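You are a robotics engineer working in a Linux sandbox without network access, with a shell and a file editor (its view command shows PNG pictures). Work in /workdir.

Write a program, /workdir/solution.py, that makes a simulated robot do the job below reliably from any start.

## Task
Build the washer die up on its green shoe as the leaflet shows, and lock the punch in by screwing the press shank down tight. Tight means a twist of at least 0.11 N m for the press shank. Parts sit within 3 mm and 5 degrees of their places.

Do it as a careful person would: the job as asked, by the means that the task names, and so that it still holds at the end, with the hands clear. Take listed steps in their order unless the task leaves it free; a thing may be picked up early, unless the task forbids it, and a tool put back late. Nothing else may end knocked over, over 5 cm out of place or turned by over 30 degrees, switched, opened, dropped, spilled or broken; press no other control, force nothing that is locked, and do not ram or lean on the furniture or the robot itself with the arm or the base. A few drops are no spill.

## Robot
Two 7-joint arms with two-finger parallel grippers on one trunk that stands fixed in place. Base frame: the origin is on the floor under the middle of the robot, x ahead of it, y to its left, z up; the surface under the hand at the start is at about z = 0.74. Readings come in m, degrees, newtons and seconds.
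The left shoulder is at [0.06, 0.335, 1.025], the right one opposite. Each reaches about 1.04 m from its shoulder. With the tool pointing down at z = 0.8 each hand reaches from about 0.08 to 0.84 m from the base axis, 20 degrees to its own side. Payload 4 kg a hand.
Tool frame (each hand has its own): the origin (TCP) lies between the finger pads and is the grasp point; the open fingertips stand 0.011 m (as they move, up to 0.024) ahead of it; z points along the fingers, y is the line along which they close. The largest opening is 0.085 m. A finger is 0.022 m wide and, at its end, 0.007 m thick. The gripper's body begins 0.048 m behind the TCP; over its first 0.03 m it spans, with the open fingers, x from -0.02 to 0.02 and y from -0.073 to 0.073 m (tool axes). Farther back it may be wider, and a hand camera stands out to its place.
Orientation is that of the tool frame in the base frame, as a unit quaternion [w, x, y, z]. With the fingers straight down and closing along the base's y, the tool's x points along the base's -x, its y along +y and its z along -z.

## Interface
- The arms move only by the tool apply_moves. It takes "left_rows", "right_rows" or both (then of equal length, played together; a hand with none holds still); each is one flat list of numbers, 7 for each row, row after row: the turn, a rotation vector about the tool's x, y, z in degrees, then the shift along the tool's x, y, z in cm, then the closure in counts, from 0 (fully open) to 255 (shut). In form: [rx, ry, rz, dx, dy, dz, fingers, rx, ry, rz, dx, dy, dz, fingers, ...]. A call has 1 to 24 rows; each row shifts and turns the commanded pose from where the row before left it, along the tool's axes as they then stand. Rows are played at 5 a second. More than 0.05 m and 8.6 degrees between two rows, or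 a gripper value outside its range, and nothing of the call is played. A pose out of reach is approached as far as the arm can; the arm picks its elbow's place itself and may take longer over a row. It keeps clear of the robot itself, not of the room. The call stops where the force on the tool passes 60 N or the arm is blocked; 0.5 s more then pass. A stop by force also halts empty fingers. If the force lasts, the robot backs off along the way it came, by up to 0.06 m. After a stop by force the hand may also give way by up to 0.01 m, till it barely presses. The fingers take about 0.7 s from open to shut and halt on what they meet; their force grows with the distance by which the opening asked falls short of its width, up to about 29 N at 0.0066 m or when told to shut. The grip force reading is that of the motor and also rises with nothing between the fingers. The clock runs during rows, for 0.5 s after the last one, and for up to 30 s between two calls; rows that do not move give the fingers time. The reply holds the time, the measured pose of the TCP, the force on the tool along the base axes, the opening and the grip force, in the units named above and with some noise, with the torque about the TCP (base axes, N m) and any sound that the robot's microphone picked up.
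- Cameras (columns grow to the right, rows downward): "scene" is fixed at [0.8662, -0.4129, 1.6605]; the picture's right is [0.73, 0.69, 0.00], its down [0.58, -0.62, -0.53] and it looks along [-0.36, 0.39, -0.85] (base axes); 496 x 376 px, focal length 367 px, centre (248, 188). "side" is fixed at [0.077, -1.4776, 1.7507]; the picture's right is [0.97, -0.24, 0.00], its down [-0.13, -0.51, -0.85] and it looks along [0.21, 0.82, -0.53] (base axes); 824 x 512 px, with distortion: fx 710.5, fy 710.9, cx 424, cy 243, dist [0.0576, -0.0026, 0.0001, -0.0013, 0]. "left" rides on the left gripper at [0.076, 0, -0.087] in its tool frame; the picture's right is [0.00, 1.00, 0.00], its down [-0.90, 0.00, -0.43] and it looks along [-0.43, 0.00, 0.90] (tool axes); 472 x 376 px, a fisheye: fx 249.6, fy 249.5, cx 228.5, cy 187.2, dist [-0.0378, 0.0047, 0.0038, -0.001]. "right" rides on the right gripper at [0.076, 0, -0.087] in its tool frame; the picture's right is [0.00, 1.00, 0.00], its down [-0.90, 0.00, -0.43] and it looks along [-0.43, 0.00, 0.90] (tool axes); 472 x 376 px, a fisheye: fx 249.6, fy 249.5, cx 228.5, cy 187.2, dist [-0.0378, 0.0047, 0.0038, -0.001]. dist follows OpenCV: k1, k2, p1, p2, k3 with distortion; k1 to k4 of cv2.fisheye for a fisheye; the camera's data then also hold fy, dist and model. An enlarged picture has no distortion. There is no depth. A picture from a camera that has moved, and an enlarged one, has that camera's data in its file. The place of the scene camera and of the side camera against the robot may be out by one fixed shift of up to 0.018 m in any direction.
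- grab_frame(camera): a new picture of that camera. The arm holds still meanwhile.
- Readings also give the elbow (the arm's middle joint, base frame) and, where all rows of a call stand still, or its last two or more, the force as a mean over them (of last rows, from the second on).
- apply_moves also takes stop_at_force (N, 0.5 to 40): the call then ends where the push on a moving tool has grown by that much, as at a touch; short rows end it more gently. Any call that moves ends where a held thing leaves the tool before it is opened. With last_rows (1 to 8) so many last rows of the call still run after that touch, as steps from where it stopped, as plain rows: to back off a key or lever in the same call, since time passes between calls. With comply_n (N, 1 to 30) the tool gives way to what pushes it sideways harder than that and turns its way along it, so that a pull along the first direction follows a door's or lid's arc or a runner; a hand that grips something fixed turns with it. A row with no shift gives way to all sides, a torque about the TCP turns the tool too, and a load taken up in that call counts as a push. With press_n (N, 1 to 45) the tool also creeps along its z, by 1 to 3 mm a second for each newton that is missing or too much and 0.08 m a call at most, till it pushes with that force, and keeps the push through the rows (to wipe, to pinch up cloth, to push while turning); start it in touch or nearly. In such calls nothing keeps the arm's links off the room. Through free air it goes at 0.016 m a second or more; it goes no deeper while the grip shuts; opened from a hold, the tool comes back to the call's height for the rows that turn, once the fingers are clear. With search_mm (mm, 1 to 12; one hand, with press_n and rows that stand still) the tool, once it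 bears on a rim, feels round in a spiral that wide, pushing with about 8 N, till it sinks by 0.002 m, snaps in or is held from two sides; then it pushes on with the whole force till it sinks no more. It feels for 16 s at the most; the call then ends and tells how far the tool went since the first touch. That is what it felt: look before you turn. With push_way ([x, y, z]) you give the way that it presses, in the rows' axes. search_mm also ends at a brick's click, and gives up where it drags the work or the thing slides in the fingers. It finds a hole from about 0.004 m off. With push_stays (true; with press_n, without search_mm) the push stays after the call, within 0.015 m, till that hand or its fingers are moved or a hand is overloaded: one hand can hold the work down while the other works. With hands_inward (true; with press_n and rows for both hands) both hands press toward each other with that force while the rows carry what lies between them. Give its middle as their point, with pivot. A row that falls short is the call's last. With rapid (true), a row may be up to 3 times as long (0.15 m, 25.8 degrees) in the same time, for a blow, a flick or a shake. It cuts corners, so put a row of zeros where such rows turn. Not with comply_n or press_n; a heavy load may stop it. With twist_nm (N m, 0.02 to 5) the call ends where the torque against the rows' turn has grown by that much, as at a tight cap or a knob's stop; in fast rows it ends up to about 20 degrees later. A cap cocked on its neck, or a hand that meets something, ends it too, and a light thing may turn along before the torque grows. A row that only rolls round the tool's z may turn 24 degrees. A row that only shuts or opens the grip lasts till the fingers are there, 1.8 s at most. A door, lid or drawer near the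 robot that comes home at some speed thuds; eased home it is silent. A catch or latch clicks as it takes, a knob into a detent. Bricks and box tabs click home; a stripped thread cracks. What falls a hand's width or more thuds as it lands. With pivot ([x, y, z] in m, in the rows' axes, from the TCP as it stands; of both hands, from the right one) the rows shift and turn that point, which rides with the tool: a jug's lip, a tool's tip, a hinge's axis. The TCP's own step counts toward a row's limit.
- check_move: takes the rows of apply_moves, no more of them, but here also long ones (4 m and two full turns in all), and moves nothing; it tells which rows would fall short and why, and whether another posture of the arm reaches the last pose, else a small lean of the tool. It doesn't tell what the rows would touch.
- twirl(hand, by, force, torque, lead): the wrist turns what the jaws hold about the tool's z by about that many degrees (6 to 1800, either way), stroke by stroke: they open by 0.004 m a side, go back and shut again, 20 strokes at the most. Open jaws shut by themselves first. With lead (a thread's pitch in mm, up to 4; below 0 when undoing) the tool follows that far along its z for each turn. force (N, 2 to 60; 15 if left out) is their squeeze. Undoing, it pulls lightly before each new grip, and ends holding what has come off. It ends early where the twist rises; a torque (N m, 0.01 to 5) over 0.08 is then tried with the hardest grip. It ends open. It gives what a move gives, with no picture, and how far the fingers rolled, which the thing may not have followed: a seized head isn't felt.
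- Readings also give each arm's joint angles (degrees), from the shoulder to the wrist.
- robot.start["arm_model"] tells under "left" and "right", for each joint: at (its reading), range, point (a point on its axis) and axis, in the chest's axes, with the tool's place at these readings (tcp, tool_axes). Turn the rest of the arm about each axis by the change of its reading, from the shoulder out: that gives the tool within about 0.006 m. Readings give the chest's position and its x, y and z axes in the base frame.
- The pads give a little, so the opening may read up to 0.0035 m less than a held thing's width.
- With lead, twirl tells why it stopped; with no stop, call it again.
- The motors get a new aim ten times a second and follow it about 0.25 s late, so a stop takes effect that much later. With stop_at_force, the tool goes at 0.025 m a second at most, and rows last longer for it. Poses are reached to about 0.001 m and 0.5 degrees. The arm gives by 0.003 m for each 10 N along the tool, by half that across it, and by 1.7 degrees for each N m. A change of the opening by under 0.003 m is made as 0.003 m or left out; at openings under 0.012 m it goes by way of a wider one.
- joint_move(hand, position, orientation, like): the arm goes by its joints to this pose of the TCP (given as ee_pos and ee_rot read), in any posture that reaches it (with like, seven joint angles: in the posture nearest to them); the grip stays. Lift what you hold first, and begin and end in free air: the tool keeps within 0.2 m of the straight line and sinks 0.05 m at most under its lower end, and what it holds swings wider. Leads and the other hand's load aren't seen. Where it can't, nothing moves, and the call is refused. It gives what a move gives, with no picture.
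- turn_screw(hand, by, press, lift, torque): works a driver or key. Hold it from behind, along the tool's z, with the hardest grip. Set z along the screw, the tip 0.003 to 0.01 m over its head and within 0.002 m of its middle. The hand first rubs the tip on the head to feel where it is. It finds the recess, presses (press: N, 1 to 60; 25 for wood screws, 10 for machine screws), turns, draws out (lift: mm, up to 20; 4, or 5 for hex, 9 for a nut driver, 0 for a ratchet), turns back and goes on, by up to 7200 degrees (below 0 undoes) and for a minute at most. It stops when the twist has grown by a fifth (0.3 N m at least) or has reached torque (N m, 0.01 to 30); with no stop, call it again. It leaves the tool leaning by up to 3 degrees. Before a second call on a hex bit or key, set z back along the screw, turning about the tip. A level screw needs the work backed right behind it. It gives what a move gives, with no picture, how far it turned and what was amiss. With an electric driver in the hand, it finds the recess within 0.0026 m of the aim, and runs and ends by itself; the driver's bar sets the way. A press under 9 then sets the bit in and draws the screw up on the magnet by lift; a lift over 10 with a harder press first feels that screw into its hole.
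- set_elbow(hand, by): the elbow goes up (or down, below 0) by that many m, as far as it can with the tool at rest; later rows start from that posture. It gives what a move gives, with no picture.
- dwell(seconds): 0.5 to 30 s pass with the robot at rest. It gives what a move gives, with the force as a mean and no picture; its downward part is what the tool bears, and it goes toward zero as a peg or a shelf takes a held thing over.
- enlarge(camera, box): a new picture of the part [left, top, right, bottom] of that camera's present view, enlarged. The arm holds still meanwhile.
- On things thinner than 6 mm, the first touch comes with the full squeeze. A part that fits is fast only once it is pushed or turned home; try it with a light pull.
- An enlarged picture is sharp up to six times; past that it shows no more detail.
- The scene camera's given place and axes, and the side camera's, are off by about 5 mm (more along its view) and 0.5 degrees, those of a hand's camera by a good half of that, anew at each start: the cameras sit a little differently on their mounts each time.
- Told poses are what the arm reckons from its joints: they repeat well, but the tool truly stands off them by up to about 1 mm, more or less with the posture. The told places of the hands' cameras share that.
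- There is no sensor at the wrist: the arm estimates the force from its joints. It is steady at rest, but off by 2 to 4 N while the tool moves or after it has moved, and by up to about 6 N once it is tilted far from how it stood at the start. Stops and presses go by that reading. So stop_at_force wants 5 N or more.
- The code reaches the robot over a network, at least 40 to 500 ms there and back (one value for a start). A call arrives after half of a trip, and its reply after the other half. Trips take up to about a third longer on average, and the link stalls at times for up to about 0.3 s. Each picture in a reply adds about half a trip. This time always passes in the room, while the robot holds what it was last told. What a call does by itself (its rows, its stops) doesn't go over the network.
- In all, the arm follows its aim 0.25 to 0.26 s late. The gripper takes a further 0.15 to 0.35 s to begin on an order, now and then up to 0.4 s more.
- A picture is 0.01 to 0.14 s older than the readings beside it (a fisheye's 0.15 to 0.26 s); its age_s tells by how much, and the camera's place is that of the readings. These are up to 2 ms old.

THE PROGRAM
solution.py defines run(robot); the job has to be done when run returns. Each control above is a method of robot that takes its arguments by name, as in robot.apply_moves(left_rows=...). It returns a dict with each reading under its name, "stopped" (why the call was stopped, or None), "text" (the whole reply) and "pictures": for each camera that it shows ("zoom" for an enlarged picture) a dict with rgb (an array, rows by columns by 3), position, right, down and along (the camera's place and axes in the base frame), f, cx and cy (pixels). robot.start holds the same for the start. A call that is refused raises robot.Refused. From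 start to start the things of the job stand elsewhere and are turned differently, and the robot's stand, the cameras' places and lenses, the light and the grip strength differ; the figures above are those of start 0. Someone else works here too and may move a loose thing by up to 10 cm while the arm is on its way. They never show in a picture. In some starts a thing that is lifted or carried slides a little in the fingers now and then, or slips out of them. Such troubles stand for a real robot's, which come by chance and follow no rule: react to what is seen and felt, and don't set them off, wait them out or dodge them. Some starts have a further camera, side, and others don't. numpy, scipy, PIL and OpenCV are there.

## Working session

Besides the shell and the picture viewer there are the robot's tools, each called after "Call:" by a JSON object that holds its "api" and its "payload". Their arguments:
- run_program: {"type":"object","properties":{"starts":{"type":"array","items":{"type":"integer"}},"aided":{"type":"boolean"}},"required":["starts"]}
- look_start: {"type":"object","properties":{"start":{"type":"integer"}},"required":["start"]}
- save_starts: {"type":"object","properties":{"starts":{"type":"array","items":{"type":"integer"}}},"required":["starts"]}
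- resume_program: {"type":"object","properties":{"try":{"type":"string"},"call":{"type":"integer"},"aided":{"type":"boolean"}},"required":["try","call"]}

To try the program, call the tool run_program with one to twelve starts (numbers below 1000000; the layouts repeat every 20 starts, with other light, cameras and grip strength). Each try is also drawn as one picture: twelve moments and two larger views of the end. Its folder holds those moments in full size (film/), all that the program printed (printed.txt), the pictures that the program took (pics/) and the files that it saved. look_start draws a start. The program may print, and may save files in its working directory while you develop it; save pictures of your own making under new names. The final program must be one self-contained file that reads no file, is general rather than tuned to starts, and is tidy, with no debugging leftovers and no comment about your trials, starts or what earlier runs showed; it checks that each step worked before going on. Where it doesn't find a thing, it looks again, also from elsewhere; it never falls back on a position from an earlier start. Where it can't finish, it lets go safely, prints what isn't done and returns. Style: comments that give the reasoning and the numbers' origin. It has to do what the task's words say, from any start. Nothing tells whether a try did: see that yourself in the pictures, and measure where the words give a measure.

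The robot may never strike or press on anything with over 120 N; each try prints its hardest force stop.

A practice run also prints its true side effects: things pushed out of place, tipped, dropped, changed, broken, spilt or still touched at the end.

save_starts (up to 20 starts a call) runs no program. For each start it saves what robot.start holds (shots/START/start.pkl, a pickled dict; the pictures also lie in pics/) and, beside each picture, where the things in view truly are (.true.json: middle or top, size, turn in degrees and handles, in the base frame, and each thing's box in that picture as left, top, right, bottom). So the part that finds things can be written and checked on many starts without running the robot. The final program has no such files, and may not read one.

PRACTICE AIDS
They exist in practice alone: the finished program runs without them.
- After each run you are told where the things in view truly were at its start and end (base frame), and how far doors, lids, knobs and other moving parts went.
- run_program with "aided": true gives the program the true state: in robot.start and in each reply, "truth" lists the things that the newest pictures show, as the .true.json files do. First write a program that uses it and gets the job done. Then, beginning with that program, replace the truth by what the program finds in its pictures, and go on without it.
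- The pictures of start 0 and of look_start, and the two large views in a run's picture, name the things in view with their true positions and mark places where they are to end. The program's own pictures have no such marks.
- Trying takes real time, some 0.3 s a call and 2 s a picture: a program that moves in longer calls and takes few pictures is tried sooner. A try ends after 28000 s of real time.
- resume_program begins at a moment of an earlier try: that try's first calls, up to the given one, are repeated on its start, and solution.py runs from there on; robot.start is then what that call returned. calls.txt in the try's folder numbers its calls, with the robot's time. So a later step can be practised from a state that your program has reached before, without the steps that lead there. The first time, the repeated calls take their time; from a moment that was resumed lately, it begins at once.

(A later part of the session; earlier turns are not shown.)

View /workdir/v/m.png

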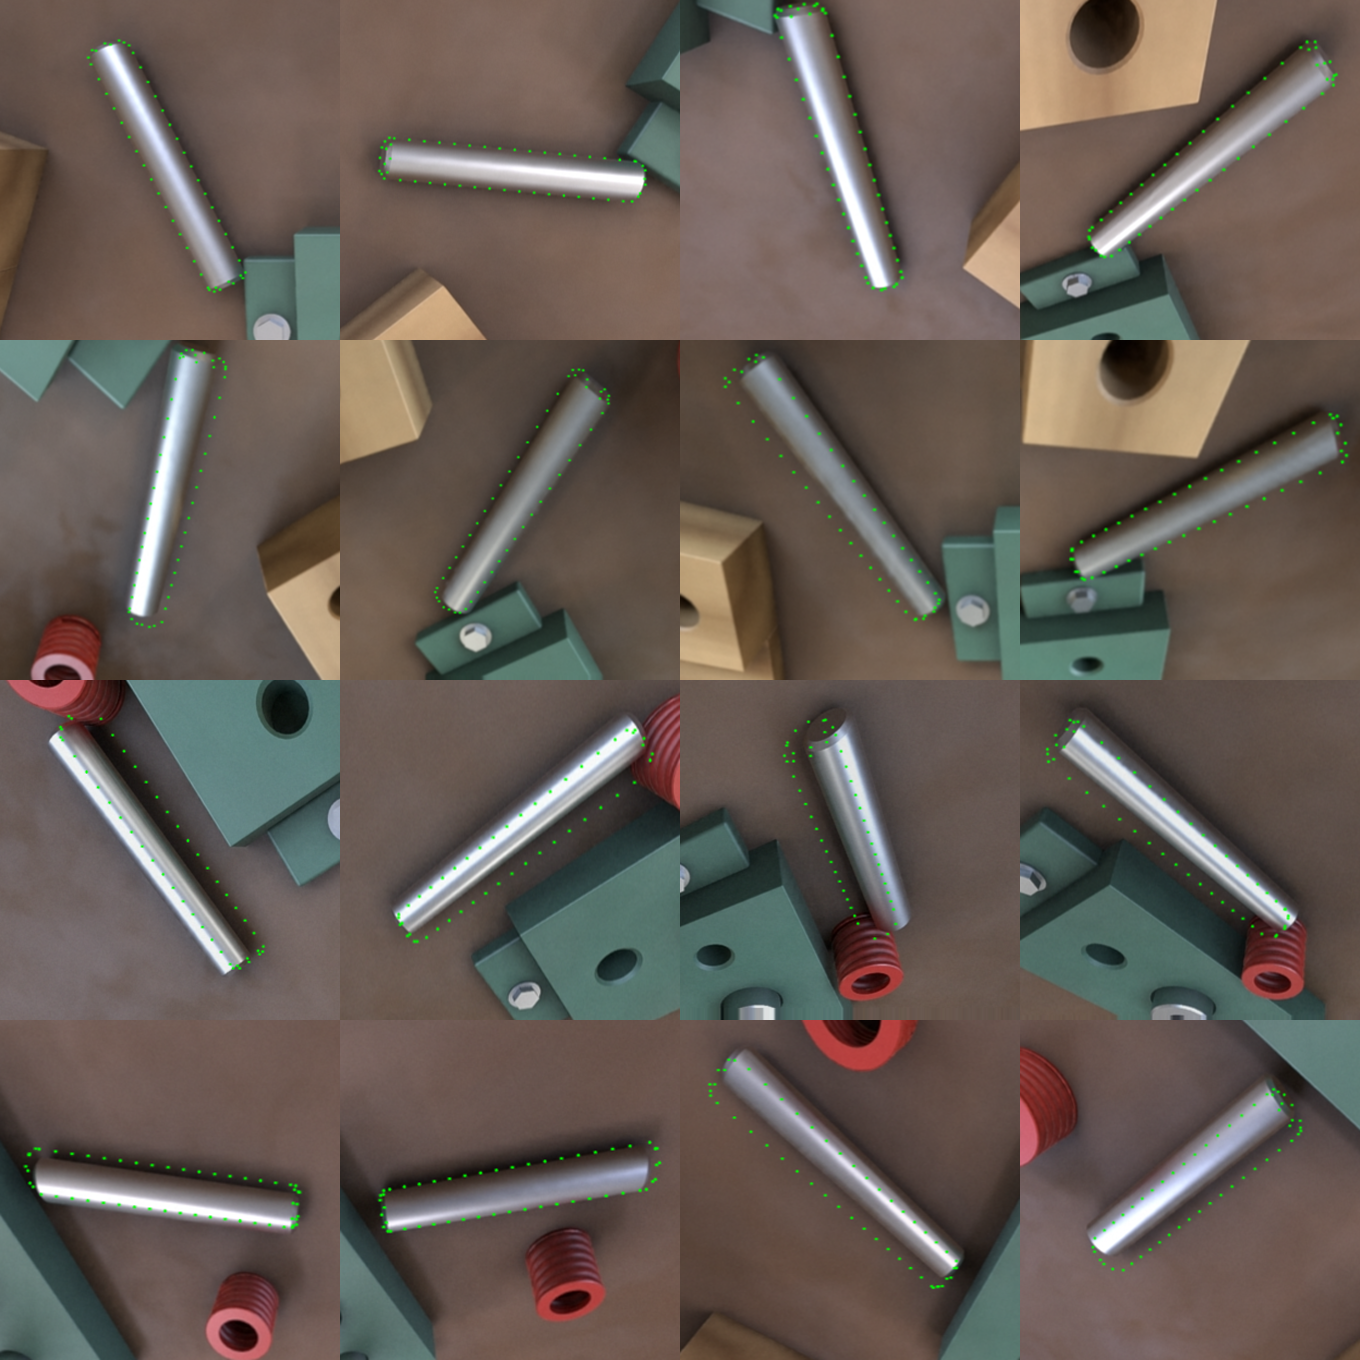

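```bash
cd /workdir && ls && wc -l src/*.py && awk 'length>120 {print FILENAME": "FNR}' src/*.py; ls runs | tail -8
```

```text
__pycache__
after.py
anom.sh
build.py
cal.pkl
dev.py
ed.py
exp.py
exp1.py
exp2.py
exp3.py
exp_phys.py
exp_phys2.py
exp_phys3.py
exp_phys4.py
explib.py
h2.py
hooks.py
meas.py
mont.py
pics
runs
shots
showlog.py
solution.py
src
src_old
start0
stress.py
t1.py
t10.py
t11.py
t12.py
t13.py
t14.py
t15.py
t16.py
t17.py
t18.py
t19.py
t2.py
t20.py
t21.py
t22.py
t23.py
t24.py
t25.py
t26.py
t27.py
t28.py
t29.py
t3.py
t30.py
t31.py
t32.py
t33.py
t4.py
t5.py
t6.py
t7.py
t8.py
t9.py
v
  223 src/a_geom.py
   69 src/b_shapes.py
  130 src/c_view.py
  352 src/d_search.py
  187 src/e_arm.py
  181 src/f_plan.py
  449 src/g_job.py
 1591 total
src/d_search.py: 194
029_start62
029_start63
030_start49
030_start64
030_start65
030_start66
030_start67
030_start68
```

```bash
cd /workdir && cat src/a_geom.py src/b_shapes.py src/c_view.py
```

```text
"""Builds the washer die up on its shoe and screws the press shank down tight.

The hand cameras survey the table. Each thing is found by laying a model of its outline on the pictures'
edges, first roughly from high up, then closely from two sides. The shoe serves to calibrate both cameras.

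The parts go in in the leaflet's order. For each, the planner picks the arm and the pinch with the most room;
a part that can't go straight to its seat is first stood up on a free spot, or drawn into the open. A look at
the part in the fingers corrects the aim, and a touch ends the way down. The next step begins only when the
part has been seen in its seat; one that has slipped or has been moved is looked for and taken again.

Lengths are in mm and angles in degrees. A pose is a 4 x 4 matrix, in the base frame unless noted otherwise.
"""

import collections
import contextlib
import functools
import itertools

import cv2
import numpy as np
from scipy.linalg import block_diag
from scipy.spatial.transform import Rotation

# ---------------------------------------------------------------- geometry

EX, EY, EZ = np.eye(3)


def unit(v):
    return v / np.maximum(np.linalg.norm(v, axis=-1, keepdims=True), 1e-12)


def turn(axis, degrees):
    return Rotation.from_rotvec(np.radians(degrees) * unit(np.asarray(axis, float))).as_matrix()


def pose(R=np.eye(3), p=(0, 0, 0)):
    T = np.eye(4)
    T[:3, :3], T[:3, 3] = R, p
    return T


def inverse(T):
    return pose(T[:3, :3].T, -T[:3, :3].T @ T[:3, 3])


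def apply(T, points):
    return np.asarray(points, float) @ T[:3, :3].T + T[:3, 3]


def shifted(T, by):
    return pose(T[:3, :3], T[:3, 3] + by)


def at_height(T, z):
    return shifted(T, (z - T[2, 3]) * EZ)


def nudged(T, step):
    """T moved by step[:3] and turned about its own origin by the rotation vector step[3:]."""
    return pose(Rotation.from_rotvec(step[3:]).as_matrix() @ T[:3, :3], T[:3, 3] + step[:3])


def angle(a, b):
    return np.degrees(np.arccos(np.clip((unit(a) * unit(b)).sum(-1), -1, 1)))


def swing(a, b):
    """The shortest rotation that takes the direction a to b."""
    axis = np.cross(a, b)
    if np.linalg.norm(axis) < 1e-9:
        axis = np.cross(a, EX if abs(a[0]) < 0.9 else EY)
    return turn(axis, angle(a, b))


def yaw_of(T):
    return np.degrees(np.arctan2(T[1, 0], T[0, 0]))


def circle(radius, z, n=8):
    t = np.arange(n) * 2 * np.pi / n
    return np.c_[radius * np.cos(t), radius * np.sin(t), np.full(n, float(z))]


def lattice(xs, ys, zs):
    return np.array(list(itertools.product(xs, ys, zs)), float)


class Shape:
    """A rigid thing: the edges that a camera sees of it, and the solids that it fills.

    boxes:   (x0, x1, y0, y1, z0, z1); their edges are outlines, too
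    profile: (radius, z) corners of a turned outline about the z axis, from the bottom up
    rims:    (x, y, z, radius, face z) further circles; a rim shows where its face does
    lines:   further straight edges, as pairs of points
    bulk:    boxes that take up room but give no edges
    colour:  what the points of swatch (inside the thing) look like in a picture
    """

    def __init__(self, name, boxes=(), profile=(), rims=(), lines=(), bulk=(), step=1.5, colour=None, swatch=()):
        self.name, self.profile, self.step = name, np.array(profile, float).reshape(-1, 2), step
        self.colour, self.swatch = colour, np.array(swatch, float)
        self.boxes = np.array(list(boxes) + list(bulk), float).reshape(-1, 3, 2)
        self.bores = {(x, y, r) for x, y, _, r, _ in rims}
        self.barrels = [(*a, *b) for a, b in zip(profile, profile[1:]) if b[1] > a[1]]
        lines = list(lines)
        for box in self.boxes[:len(boxes)]:
            corners = list(itertools.product(*box))
            lines += [(a, b) for a, b in itertools.combinations(corners, 2)
                      if np.count_nonzero(np.subtract(a, b)) == 1]
        points, tangents, probes = [], [], []
        for a, b in np.array(lines, float).reshape(-1, 2, 3):
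            n = max(1, round(np.linalg.norm(b - a) / step / 1.5))
            points.append(a + np.outer((np.arange(n) + 0.5) / n, b - a))
            tangents.append(np.tile(unit(b - a), (n, 1)))
            probes.append(points[-1])
        for x, y, z, r, face in [(0, 0, z, r, z) for r, z in profile] + list(rims):
            t = np.linspace(0, 2 * np.pi, max(16, round(2 * np.pi * r / step)), endpoint=False)
            points.append(np.c_[x + r * np.cos(t), y + r * np.sin(t), np.full(len(t), z)])
            tangents.append(np.c_[-np.sin(t), np.cos(t), 0 * t])
            probes.append(points[-1] + (face - z) * EZ)
        self.points, self.tangents, self.probes = (np.vstack(v) for v in (points, tangents, probes))
        self.middle = (self.points.min(0) + self.points.max(0)) / 2
        self.radius = np.linalg.norm(self.points - self.middle, axis=1).max()
        self.height = self.points[:, 2].max()

    def hides(self, eye, points, margin=-0.15):
        """Which points lie behind this shape as seen from eye (all in the shape's frame)."""
        ray = points - eye
        ray[np.abs(ray) < 1e-9] = 1e-9
        hidden = np.zeros(len(points), bool)
        for box in self.boxes:
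            t0, t1 = (box[:, 0] - margin - eye) / ray, (box[:, 1] + margin - eye) / ray
            enter, leave = np.minimum(t0, t1).max(1), np.maximum(t0, t1).min(1)
            hidden |= np.maximum(enter, 0) < np.minimum(leave, 1)
        if self.barrels:
            r0, z0, r1, z1 = np.array(self.barrels).T[:, :, None]
            a, b = ray[:, 0] ** 2 + ray[:, 1] ** 2, ray[:, :2] @ eye[:2]
            root = np.sqrt(np.maximum(b * b - a * (eye[:2] @ eye[:2] - (np.minimum(r0, r1) + margin) ** 2), 0))
            t0, t1 = (z0 - margin - eye[2]) / ray[:, 2], (z1 + margin - eye[2]) / ray[:, 2]
            enter = np.maximum((-b - root) / a, np.minimum(t0, t1))
            leave = np.minimum((-b + root) / a, np.maximum(t0, t1))
            hidden |= (np.maximum(enter, 0) < np.minimum(leave, 1)).any(0)
        return hidden

    def outline(self, eye):
        """Points and tangents of the edges and silhouettes that show from eye."""
        points, tangents, probes = [self.points], [self.tangents], [self.probes]
        off, bearing = np.hypot(*eye[:2]), np.arctan2(eye[1], eye[0])
        for r0, z0, r1, z1 in self.barrels:
            if r0 == r1 and z1 - z0 > 3 and off > r0:
                z = np.arange(z0 + 1, z1 - 0.5, self.step)
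                for t in bearing + np.arccos(r0 / off) * np.array([-1, 1]):
                    points.append(np.outer(z, EZ) + [r0 * np.cos(t), r0 * np.sin(t), 0])
                    tangents.append(np.tile(EZ, (len(z), 1)))
                    probes.append(points[-1])
        shows = ~self.hides(eye, np.vstack(probes))
        return np.vstack(points)[shows], np.vstack(tangents)[shows]

    def distance(self, points):
        """Signed distance of points (in the shape's frame) from its solids."""
        overs = [np.abs(points - box.mean(1)) - (box[:, 1] - box[:, 0]) / 2 for box in self.boxes]
        off = np.hypot(points[..., 0], points[..., 1])
        overs += [np.stack([off - max(r0, r1), np.abs(points[..., 2] - (z0 + z1) / 2) - (z1 - z0) / 2], -1)
                  for r0, z0, r1, z1 in self.barrels]
        return np.min([np.linalg.norm(np.maximum(o, 0), axis=-1) + np.minimum(o.max(-1), 0) for o in overs], 0)

    def depth(self, points):
        """How deep points lie in the shape's material, which leaves out its bores."""
        walls = [np.hypot(points[:, 0] - x, points[:, 1] - y) - r for x, y, r in self.bores]
        return np.min([-self.distance(points)] + walls, 0)

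    @functools.lru_cache(None)
    def skin(self, spacing):
        """Points on the surface, spacing mm apart at most."""
        def spaced(a, b):
            return np.linspace(a, b, int(np.ceil((b - a) / spacing)) + 1)

        grids = [(lattice(*[spaced(a, b) for a, b in box]), box) for box in self.boxes]
        points = [grid[(grid[:, :, None] == box).any((1, 2))] for grid, box in grids]
        points += [circle(max(r0, r1), z, 12) for r0, z0, r1, z1 in self.barrels for z in spaced(z0, z1)]
        return np.vstack(points)


class Thing:
    """A shape at a pose in the base frame."""

    def __init__(self, shape, T, score=1.0):
        self.shape, self.T, self.score = shape, T, score

    @property
    def centre(self):
        return apply(self.T, self.shape.middle)

    @property
    def axis(self):
        return self.T[:3, 2]

    def points(self):
        return apply(self.T, self.shape.points)

    def distance(self, points):
        return self.shape.distance(apply(inverse(self.T), points))

    def differs(self, other):
        """Roughly how far this thing's outline lies from that of another of its kind, in mm."""
        mine, theirs = (t.points()[::len(t.shape.points) // 60 + 1] for t in (self, other))
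        return np.linalg.norm(mine[:, None] - theirs, axis=2).min(1).max()

    def overlap(self, others):
        """How deep this thing would stick in the table or in one of the others."""
        if any(other.shape is self.shape and np.linalg.norm(other.centre - self.centre) < 10 for other in others):
            return self.shape.radius
        skin = self.shape.skin(6)
        points = apply(self.T, skin[self.shape.depth(skin) > -0.5])
        return max([TABLE_Z - points[:, 2].min()]
                   + [other.shape.depth(apply(inverse(other.T), points)).max() for other in others])

    def hides(self, eye, points, margin):
        back = inverse(self.T)
        return self.shape.hides(apply(back, eye), apply(back, points), margin)


# ---------------------------------------------------------------- the things of the job
# Sizes in mm, measured in close-up pictures. Origins lie in the middle of the underside.

TABLE_Z = 740.0
PILLAR_X = 46.0         # pillar holes, either side of the die's middle
SHOE_TOP = 26.0


def bore(x, y, z, radius, chamfer):
    """The two rims of a chamfered hole in a face that looks up."""
    return [(x, y, z, radius + chamfer, z), (x, y, z - chamfer, radius, z)]


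SHOE = Shape("shoe", boxes=[(-72, 72, -42, 42, 0, SHOE_TOP), (-95.7, 95.7, -29.7, 29.7, 0, 10)],
             rims=bore(0, 0, SHOE_TOP, 15.25, 1.25) + bore(-PILLAR_X, 0, SHOE_TOP, 8.1, 1.3)
             + bore(PILLAR_X, 0, SHOE_TOP, 8.1, 1.3),
             bulk=[(76, 92, -8, 8, 10, 17), (-92, -76, -8, 8, 10, 17)],      # the bolts that fix it
             step=2, colour="green", swatch=lattice((-55, -20, 20, 55), (-28, 28), [SHOE_TOP]))
RING = Shape("die ring", profile=[(14, 0), (15, 1), (15, 19), (14, 20)],
             rims=[(0, 0, 0, 6.5, 0), (0, 0, 20, 6.5, 20)], colour="steel", swatch=circle(10, 10))
PILLAR = Shape("guide pillar", profile=[(6.5, 0), (8, 1.5), (8, 100.5), (6.5, 102)],
               colour="steel", swatch=lattice([0], [0], (4, 25, 77, 98)))
STRIPPER = Shape("stripper plate", boxes=[(-63.7, 63.7, -19.8, 19.8, 0, 10)],
                 rims=bore(0, 0, 10, 6.8, 1.3) + bore(-PILLAR_X, 0, 10, 8.4, 1.3) + bore(PILLAR_X, 0, 10, 8.4, 1.3),
                 colour="black", swatch=lattice((-55, -22, 22, 55), (-13, 13), [9]))
SPRING = Shape("die spring", profile=[(14.7, 0), (14.7, 32)], rims=[(0, 0, 0, 8.9, 0), (0, 0, 32, 8.9, 32)],
               colour="red", swatch=circle(11.5, 16))
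PLATE = Shape("punch plate", boxes=[(-66, 66, -21.9, 21.9, 0, 12)], profile=[(12, 12), (12, 20.5), (10.6, 22)],
              rims=bore(0, 0, 22, 6.6, 1.25) + [(0, 0, 0, 6.6, 0)]
              + [(x, 0, z, 8.5, z) for x in (-PILLAR_X, PILLAR_X) for z in (0, 12)],
              colour="blue", swatch=lattice((-58, -28, 28, 58), (-15, 15), [11]))
PUNCH = Shape("piercing punch", profile=[(5.6, 0), (6.35, 0.8), (6.35, 58.7), (9, 58.7), (9, 67.6), (7.6, 69)],
              colour="steel", swatch=lattice([0], [0], (30, 55, 62, 67)))
SHANK = Shape("press shank", profile=[(17.8, 0), (17.8, 25), (16.8, 26), (12.5, 26), (12.5, 31), (10.4, 33),
                                      (10.4, 37), (12.5, 40), (12.5, 48), (10.5, 50)],
              rims=[(0, 0, 0, 14.2, 0), (0, 0, 1.2, 13, 0)], colour="black", swatch=circle(14, 12))
PILLAR_HOLDER = Shape("pillar holder", boxes=[(-66, 66, -92, 92, 0, 14), (-66, 66, 40, 92, 14, 40)],
                      rims=[(x, 66, 40, 9.3, 40) for x in (-44, 44)], step=3,
                      colour="wood", swatch=lattice((-45, 0, 45), (-70, -20, 66), [14]))
PLATE_HOLDER = Shape("plate holder", boxes=[(-74, 74, -104, 104, 0, 14), (-74, 0, 52, 104, 14, 44),
                                            (-28, -20, -96, 42, 14, 23), (20, 28, -96, 42, 14, 23)],
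                     rims=[(-37.5, 80, 44, 7.2, 44)], step=3,
                     colour="wood", swatch=[(-55, 65, 44), (-15, 92, 44), (20, 90, 14), (55, 60, 14), (55, 92, 14)])
# The leaflet's board (z along it, its print facing -y) with its ruled lines and its plan of the die.
LEAFLET = Shape("leaflet", boxes=[(-210, 210, 0, 3, 0, 292)], bulk=[(-210, 210, 0, 85, 0, 200)],
                lines=[((-200, 0, z), (200, 0, z)) for z in (8, 100, 188)]
                + [((x, 0, z), (x, 0, 276)) for x, z in ((-200, 8), (-100, 100), (0, 8), (100, 100), (200, 8))]
                + [((40, 0, z), (157, 0, z)) for z in (13, 84)] + [((x, 0, 24), (x, 0, 73)) for x in (22, 176)],
                step=4, colour="green", swatch=lattice((60, 100, 140), [0], (21, 76)))
LEAFLET_LEAN = 25.0

# Ends alike: these parts fit either way up.
REVERSIBLE = (RING, PILLAR, SPRING, STRIPPER)
FLAT_TOPPED = (SHOE, PILLAR_HOLDER, PLATE_HOLDER, STRIPPER, PLATE)
HOLDER_OF = {PILLAR: PILLAR_HOLDER, PUNCH: PLATE_HOLDER}
# The round parts, with the tilt at which they lie on their side (the shank rests on its nut and its stem).
LYING = {RING: 90, PILLAR: 90, SPRING: 90, PUNCH: 87, SHANK: 103}

# Where parts may be pinched: height over the foot, and width there. A round part is fitted by the first.
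GRIPS = {RING: [(15, 30)], PILLAR: [(85, 16), (51, 16)], STRIPPER: [(5, 39.6), (7.5, 39.6)], SPRING: [(22, 29.4)],
         PLATE: [(6, 43.8), (9, 43.8), (17.5, 24)], PUNCH: [(64, 18), (38, 12.7)], SHANK: [(24, 35.6), (16, 35.6)]}

# The leaflet's steps. x is along the shoe; over the shoe's underside, the part's foot ends at foot and meets
# its hole or its pillar at mouth. The heights add up from the parts' sizes and the holes' depths.
Seat = collections.namedtuple("Seat", "shape x foot mouth")
SEATS = [Seat(RING, 0, 17, 26), Seat(PILLAR, -PILLAR_X, 5, 26), Seat(PILLAR, PILLAR_X, 5, 26),
         Seat(STRIPPER, 0, 37, 107), Seat(SPRING, -PILLAR_X, 47, 107), Seat(SPRING, PILLAR_X, 47, 107),
         Seat(PLATE, 0, 79, 107), Seat(PUNCH, 0, 43, 101), Seat(SHANK, 0, 97, 112)]
THREAD_LENGTH, THREAD_PITCH = 6.0, 1.5      # from that seat the shank screws down on to the plate
# ---------------------------------------------------------------- pictures and pose fitting

class View:
    """An enlarged (pinhole) picture. screens are the fingers, which hide part of it.

    mount and offset are the errors of its camera and of its arm; all of an arm's pictures share them.
    """

    def __init__(self, picture, mount, offset, screens=()):
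        self.rgb, self.mount, self.offset, self.screens = picture["rgb"], mount, offset, list(screens)
        axes = np.array([picture["right"], picture["down"], picture["along"]]).T
        self.told = pose(Rotation.from_matrix(axes).as_matrix(), 1000 * np.array(picture["position"]))
        # The centre is given in pixel-corner coordinates, arrays count from pixel middles.
        self.f, self.c = picture["f"], np.array([picture["cx"], picture["cy"]]) - 0.5
        self.smooth = cv2.GaussianBlur(self.rgb.astype(np.float32), (0, 0), 1.0)

    @property
    def T(self):
        return shifted(self.told, self.offset) @ nudged(np.eye(4), self.mount)

    def project(self, points):
        """Pixels and depths of points of the base frame."""
        v = apply(inverse(self.T), points)
        depth = np.maximum(v[..., 2], 1.0)
        return v[..., :2] / depth[..., None] * self.f + self.c, depth

    def on_table(self, pixels):
        """Where the rays through these pixels meet the table's plane: x and y."""
        camera = self.T
        rays = ((pixels - self.c) / self.f) @ camera[:3, :2].T + camera[:3, 2]
        return camera[:2, 3] + rays[..., :2] * (TABLE_Z - camera[2, 3]) / np.minimum(rays[..., 2:], -1e-3)

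    def inside(self, pixels, margin=2):
        return ((pixels > margin) & (pixels < np.array(self.rgb.shape[1::-1]) - 1 - margin)).all(-1)

    def sample(self, pixels):
        at = np.asarray(pixels, np.float32)
        grid = at.reshape(at.shape[0], -1, 2)
        return cv2.remap(self.smooth, grid, None, cv2.INTER_LINEAR,
                         borderMode=cv2.BORDER_REPLICATE).reshape(*at.shape[:-1], 3)

    def shows(self, points, others=()):
        """Which points are in the picture and not behind the fingers or other things."""
        good = self.inside(self.project(points)[0])
        eye = self.T[:3, 3]
        for thing, margin in [(t, 1.0) for t in self.screens] + [(t, -0.7) for t in others]:
            good &= ~thing.hides(eye, points, margin)
        return good

    def outline(self, shape, T, others=()):
        points, tangents = shape.outline(apply(inverse(T), self.T[:3, 3]))
        points, tangents = apply(T, points), tangents @ T[:3, :3].T
        good = self.shows(points, others)
        return points[good], tangents[good]

    def find_edges(self, points, tangents, reach):
        """Looks across each outline point, reach mm either way, for the nearest clear edge.

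        Gives the pixel normals, the offsets along them in pixels, the clarity (0 to 1) and the depths.
        """
        at, depth = self.project(points)
        along = unit(self.project(points + 0.1 * tangents)[0] - at)
        normal = along[:, ::-1] * [1, -1]
        span = max(1.6, reach * self.f / depth.mean())
        steps = np.arange(-np.ceil(span) - 2, np.ceil(span) + 3)
        line = at[:, None] + steps[:, None] * normal[:, None]
        left, mid, right = (self.sample(line + s * along[:, None]) for s in (-1.5, 0, 1.5))
        mean = (left + mid + right) / 3
        across = ((mean[:, 2:] - mean[:, :-2]) ** 2).mean(2) / 4
        askew = ((right - left)[:, 1:-1] ** 2).mean(2) / 9
        slope = np.sqrt(np.maximum(across - 2 * askew, 0))
        before, here, after = slope[:, :-2], slope[:, 1:-1], slope[:, 2:]
        # Grain and the table's mottle make slopes of up to about 2 levels a pixel.
        clarity = here ** 2 / (here ** 2 + 2.5 ** 2) * ((here >= before) & (here > after))
        best = np.argmax(clarity * np.exp(-(steps[2:-2] / span) ** 2), 1)
        k = np.arange(len(at)), best
        bend = np.minimum(before[k] - 2 * here[k] + after[k], -1e-6)
        offset = steps[2:-2][best] + np.clip((before[k] - after[k]) / (2 * bend), -0.5, 0.5)
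        return normal, offset, clarity[k], depth


def agreement(shape, T, views, others=()):
    """The share of the shape's outline that the pictures bear out, to 0.5 mm or 1.2 pixels."""
    marks = [np.zeros(30)]      # so that a glimpse of a few points proves nothing
    for view in views:
        points, tangents = view.outline(shape, T, others)
        if len(points) > 5:
            _, offset, clarity, depth = view.find_edges(points, tangents, 0.7)
            marks.append(clarity * np.exp(-(offset / np.maximum(1.2, 0.5 * view.f / depth)) ** 2))
    return np.concatenate(marks).mean()


def fit(shape, T, views, sigma, others=(), reaches=(3, 2, 1.4, 1, 0.7, 0.5), axes=np.eye(3), mount_sigma=None):
    """Moves the pose T till the shape's outline lies on the pictures' edges.

    sigma says how far T may be out: mm along and degrees about the three axes. With
    mount_sigma the camera's error is solved for as well (all views of one camera then).
    """
    to_middle = pose(p=shape.middle)
    T, moved = T @ to_middle, np.zeros(6)
    spread = np.r_[sigma, mount_sigma or [1e-6] * 6] * np.tile([1, 1, 1] + [np.pi / 180] * 3, 2)
    frame = block_diag(axes, axes, np.eye(6))
    for reach in np.repeat(reaches, 2):
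        H = frame @ np.diag(spread ** -2.0) @ frame.T
        g = -H @ np.r_[moved, np.zeros(6) if mount_sigma is None else views[0].mount]
        for view in views:
            points, tangents = view.outline(shape, T @ inverse(to_middle), others)
            if len(points) < 6:
                continue
            normal, offset, clarity, depth = view.find_edges(points, tangents, reach)
            camera = view.T
            v = apply(inverse(camera), points)
            # How far an edge moves along its normal, in mm at its depth, as its point moves.
            in_camera = np.c_[normal, -(normal * v[:, :2]).sum(1) / depth]
            in_base = in_camera @ camera[:3, :3].T
            J = np.c_[in_base, np.cross(points - T[:3, 3], in_base), -in_camera, -np.cross(v, in_camera)]
            pixel = depth / view.f
            error = offset * pixel
            # Neighbouring points err alike, so each counts for little: 0.3 mm and a pixel.
            weight = clarity / (1 + (error / np.maximum(0.5 * reach, 0.6 * pixel)) ** 2) ** 2 / (0.3 ** 2 + pixel ** 2)
            H += J.T @ (J * weight[:, None])
            g += J.T @ (weight * error)
        step = np.linalg.solve(H, g)
        T, moved = nudged(T, step[:6]), moved + step[:6]
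        if mount_sigma is not None:
            views[0].mount += step[6:]
    T = T @ inverse(to_middle)
    return Thing(shape, T, agreement(shape, T, views, others))
```

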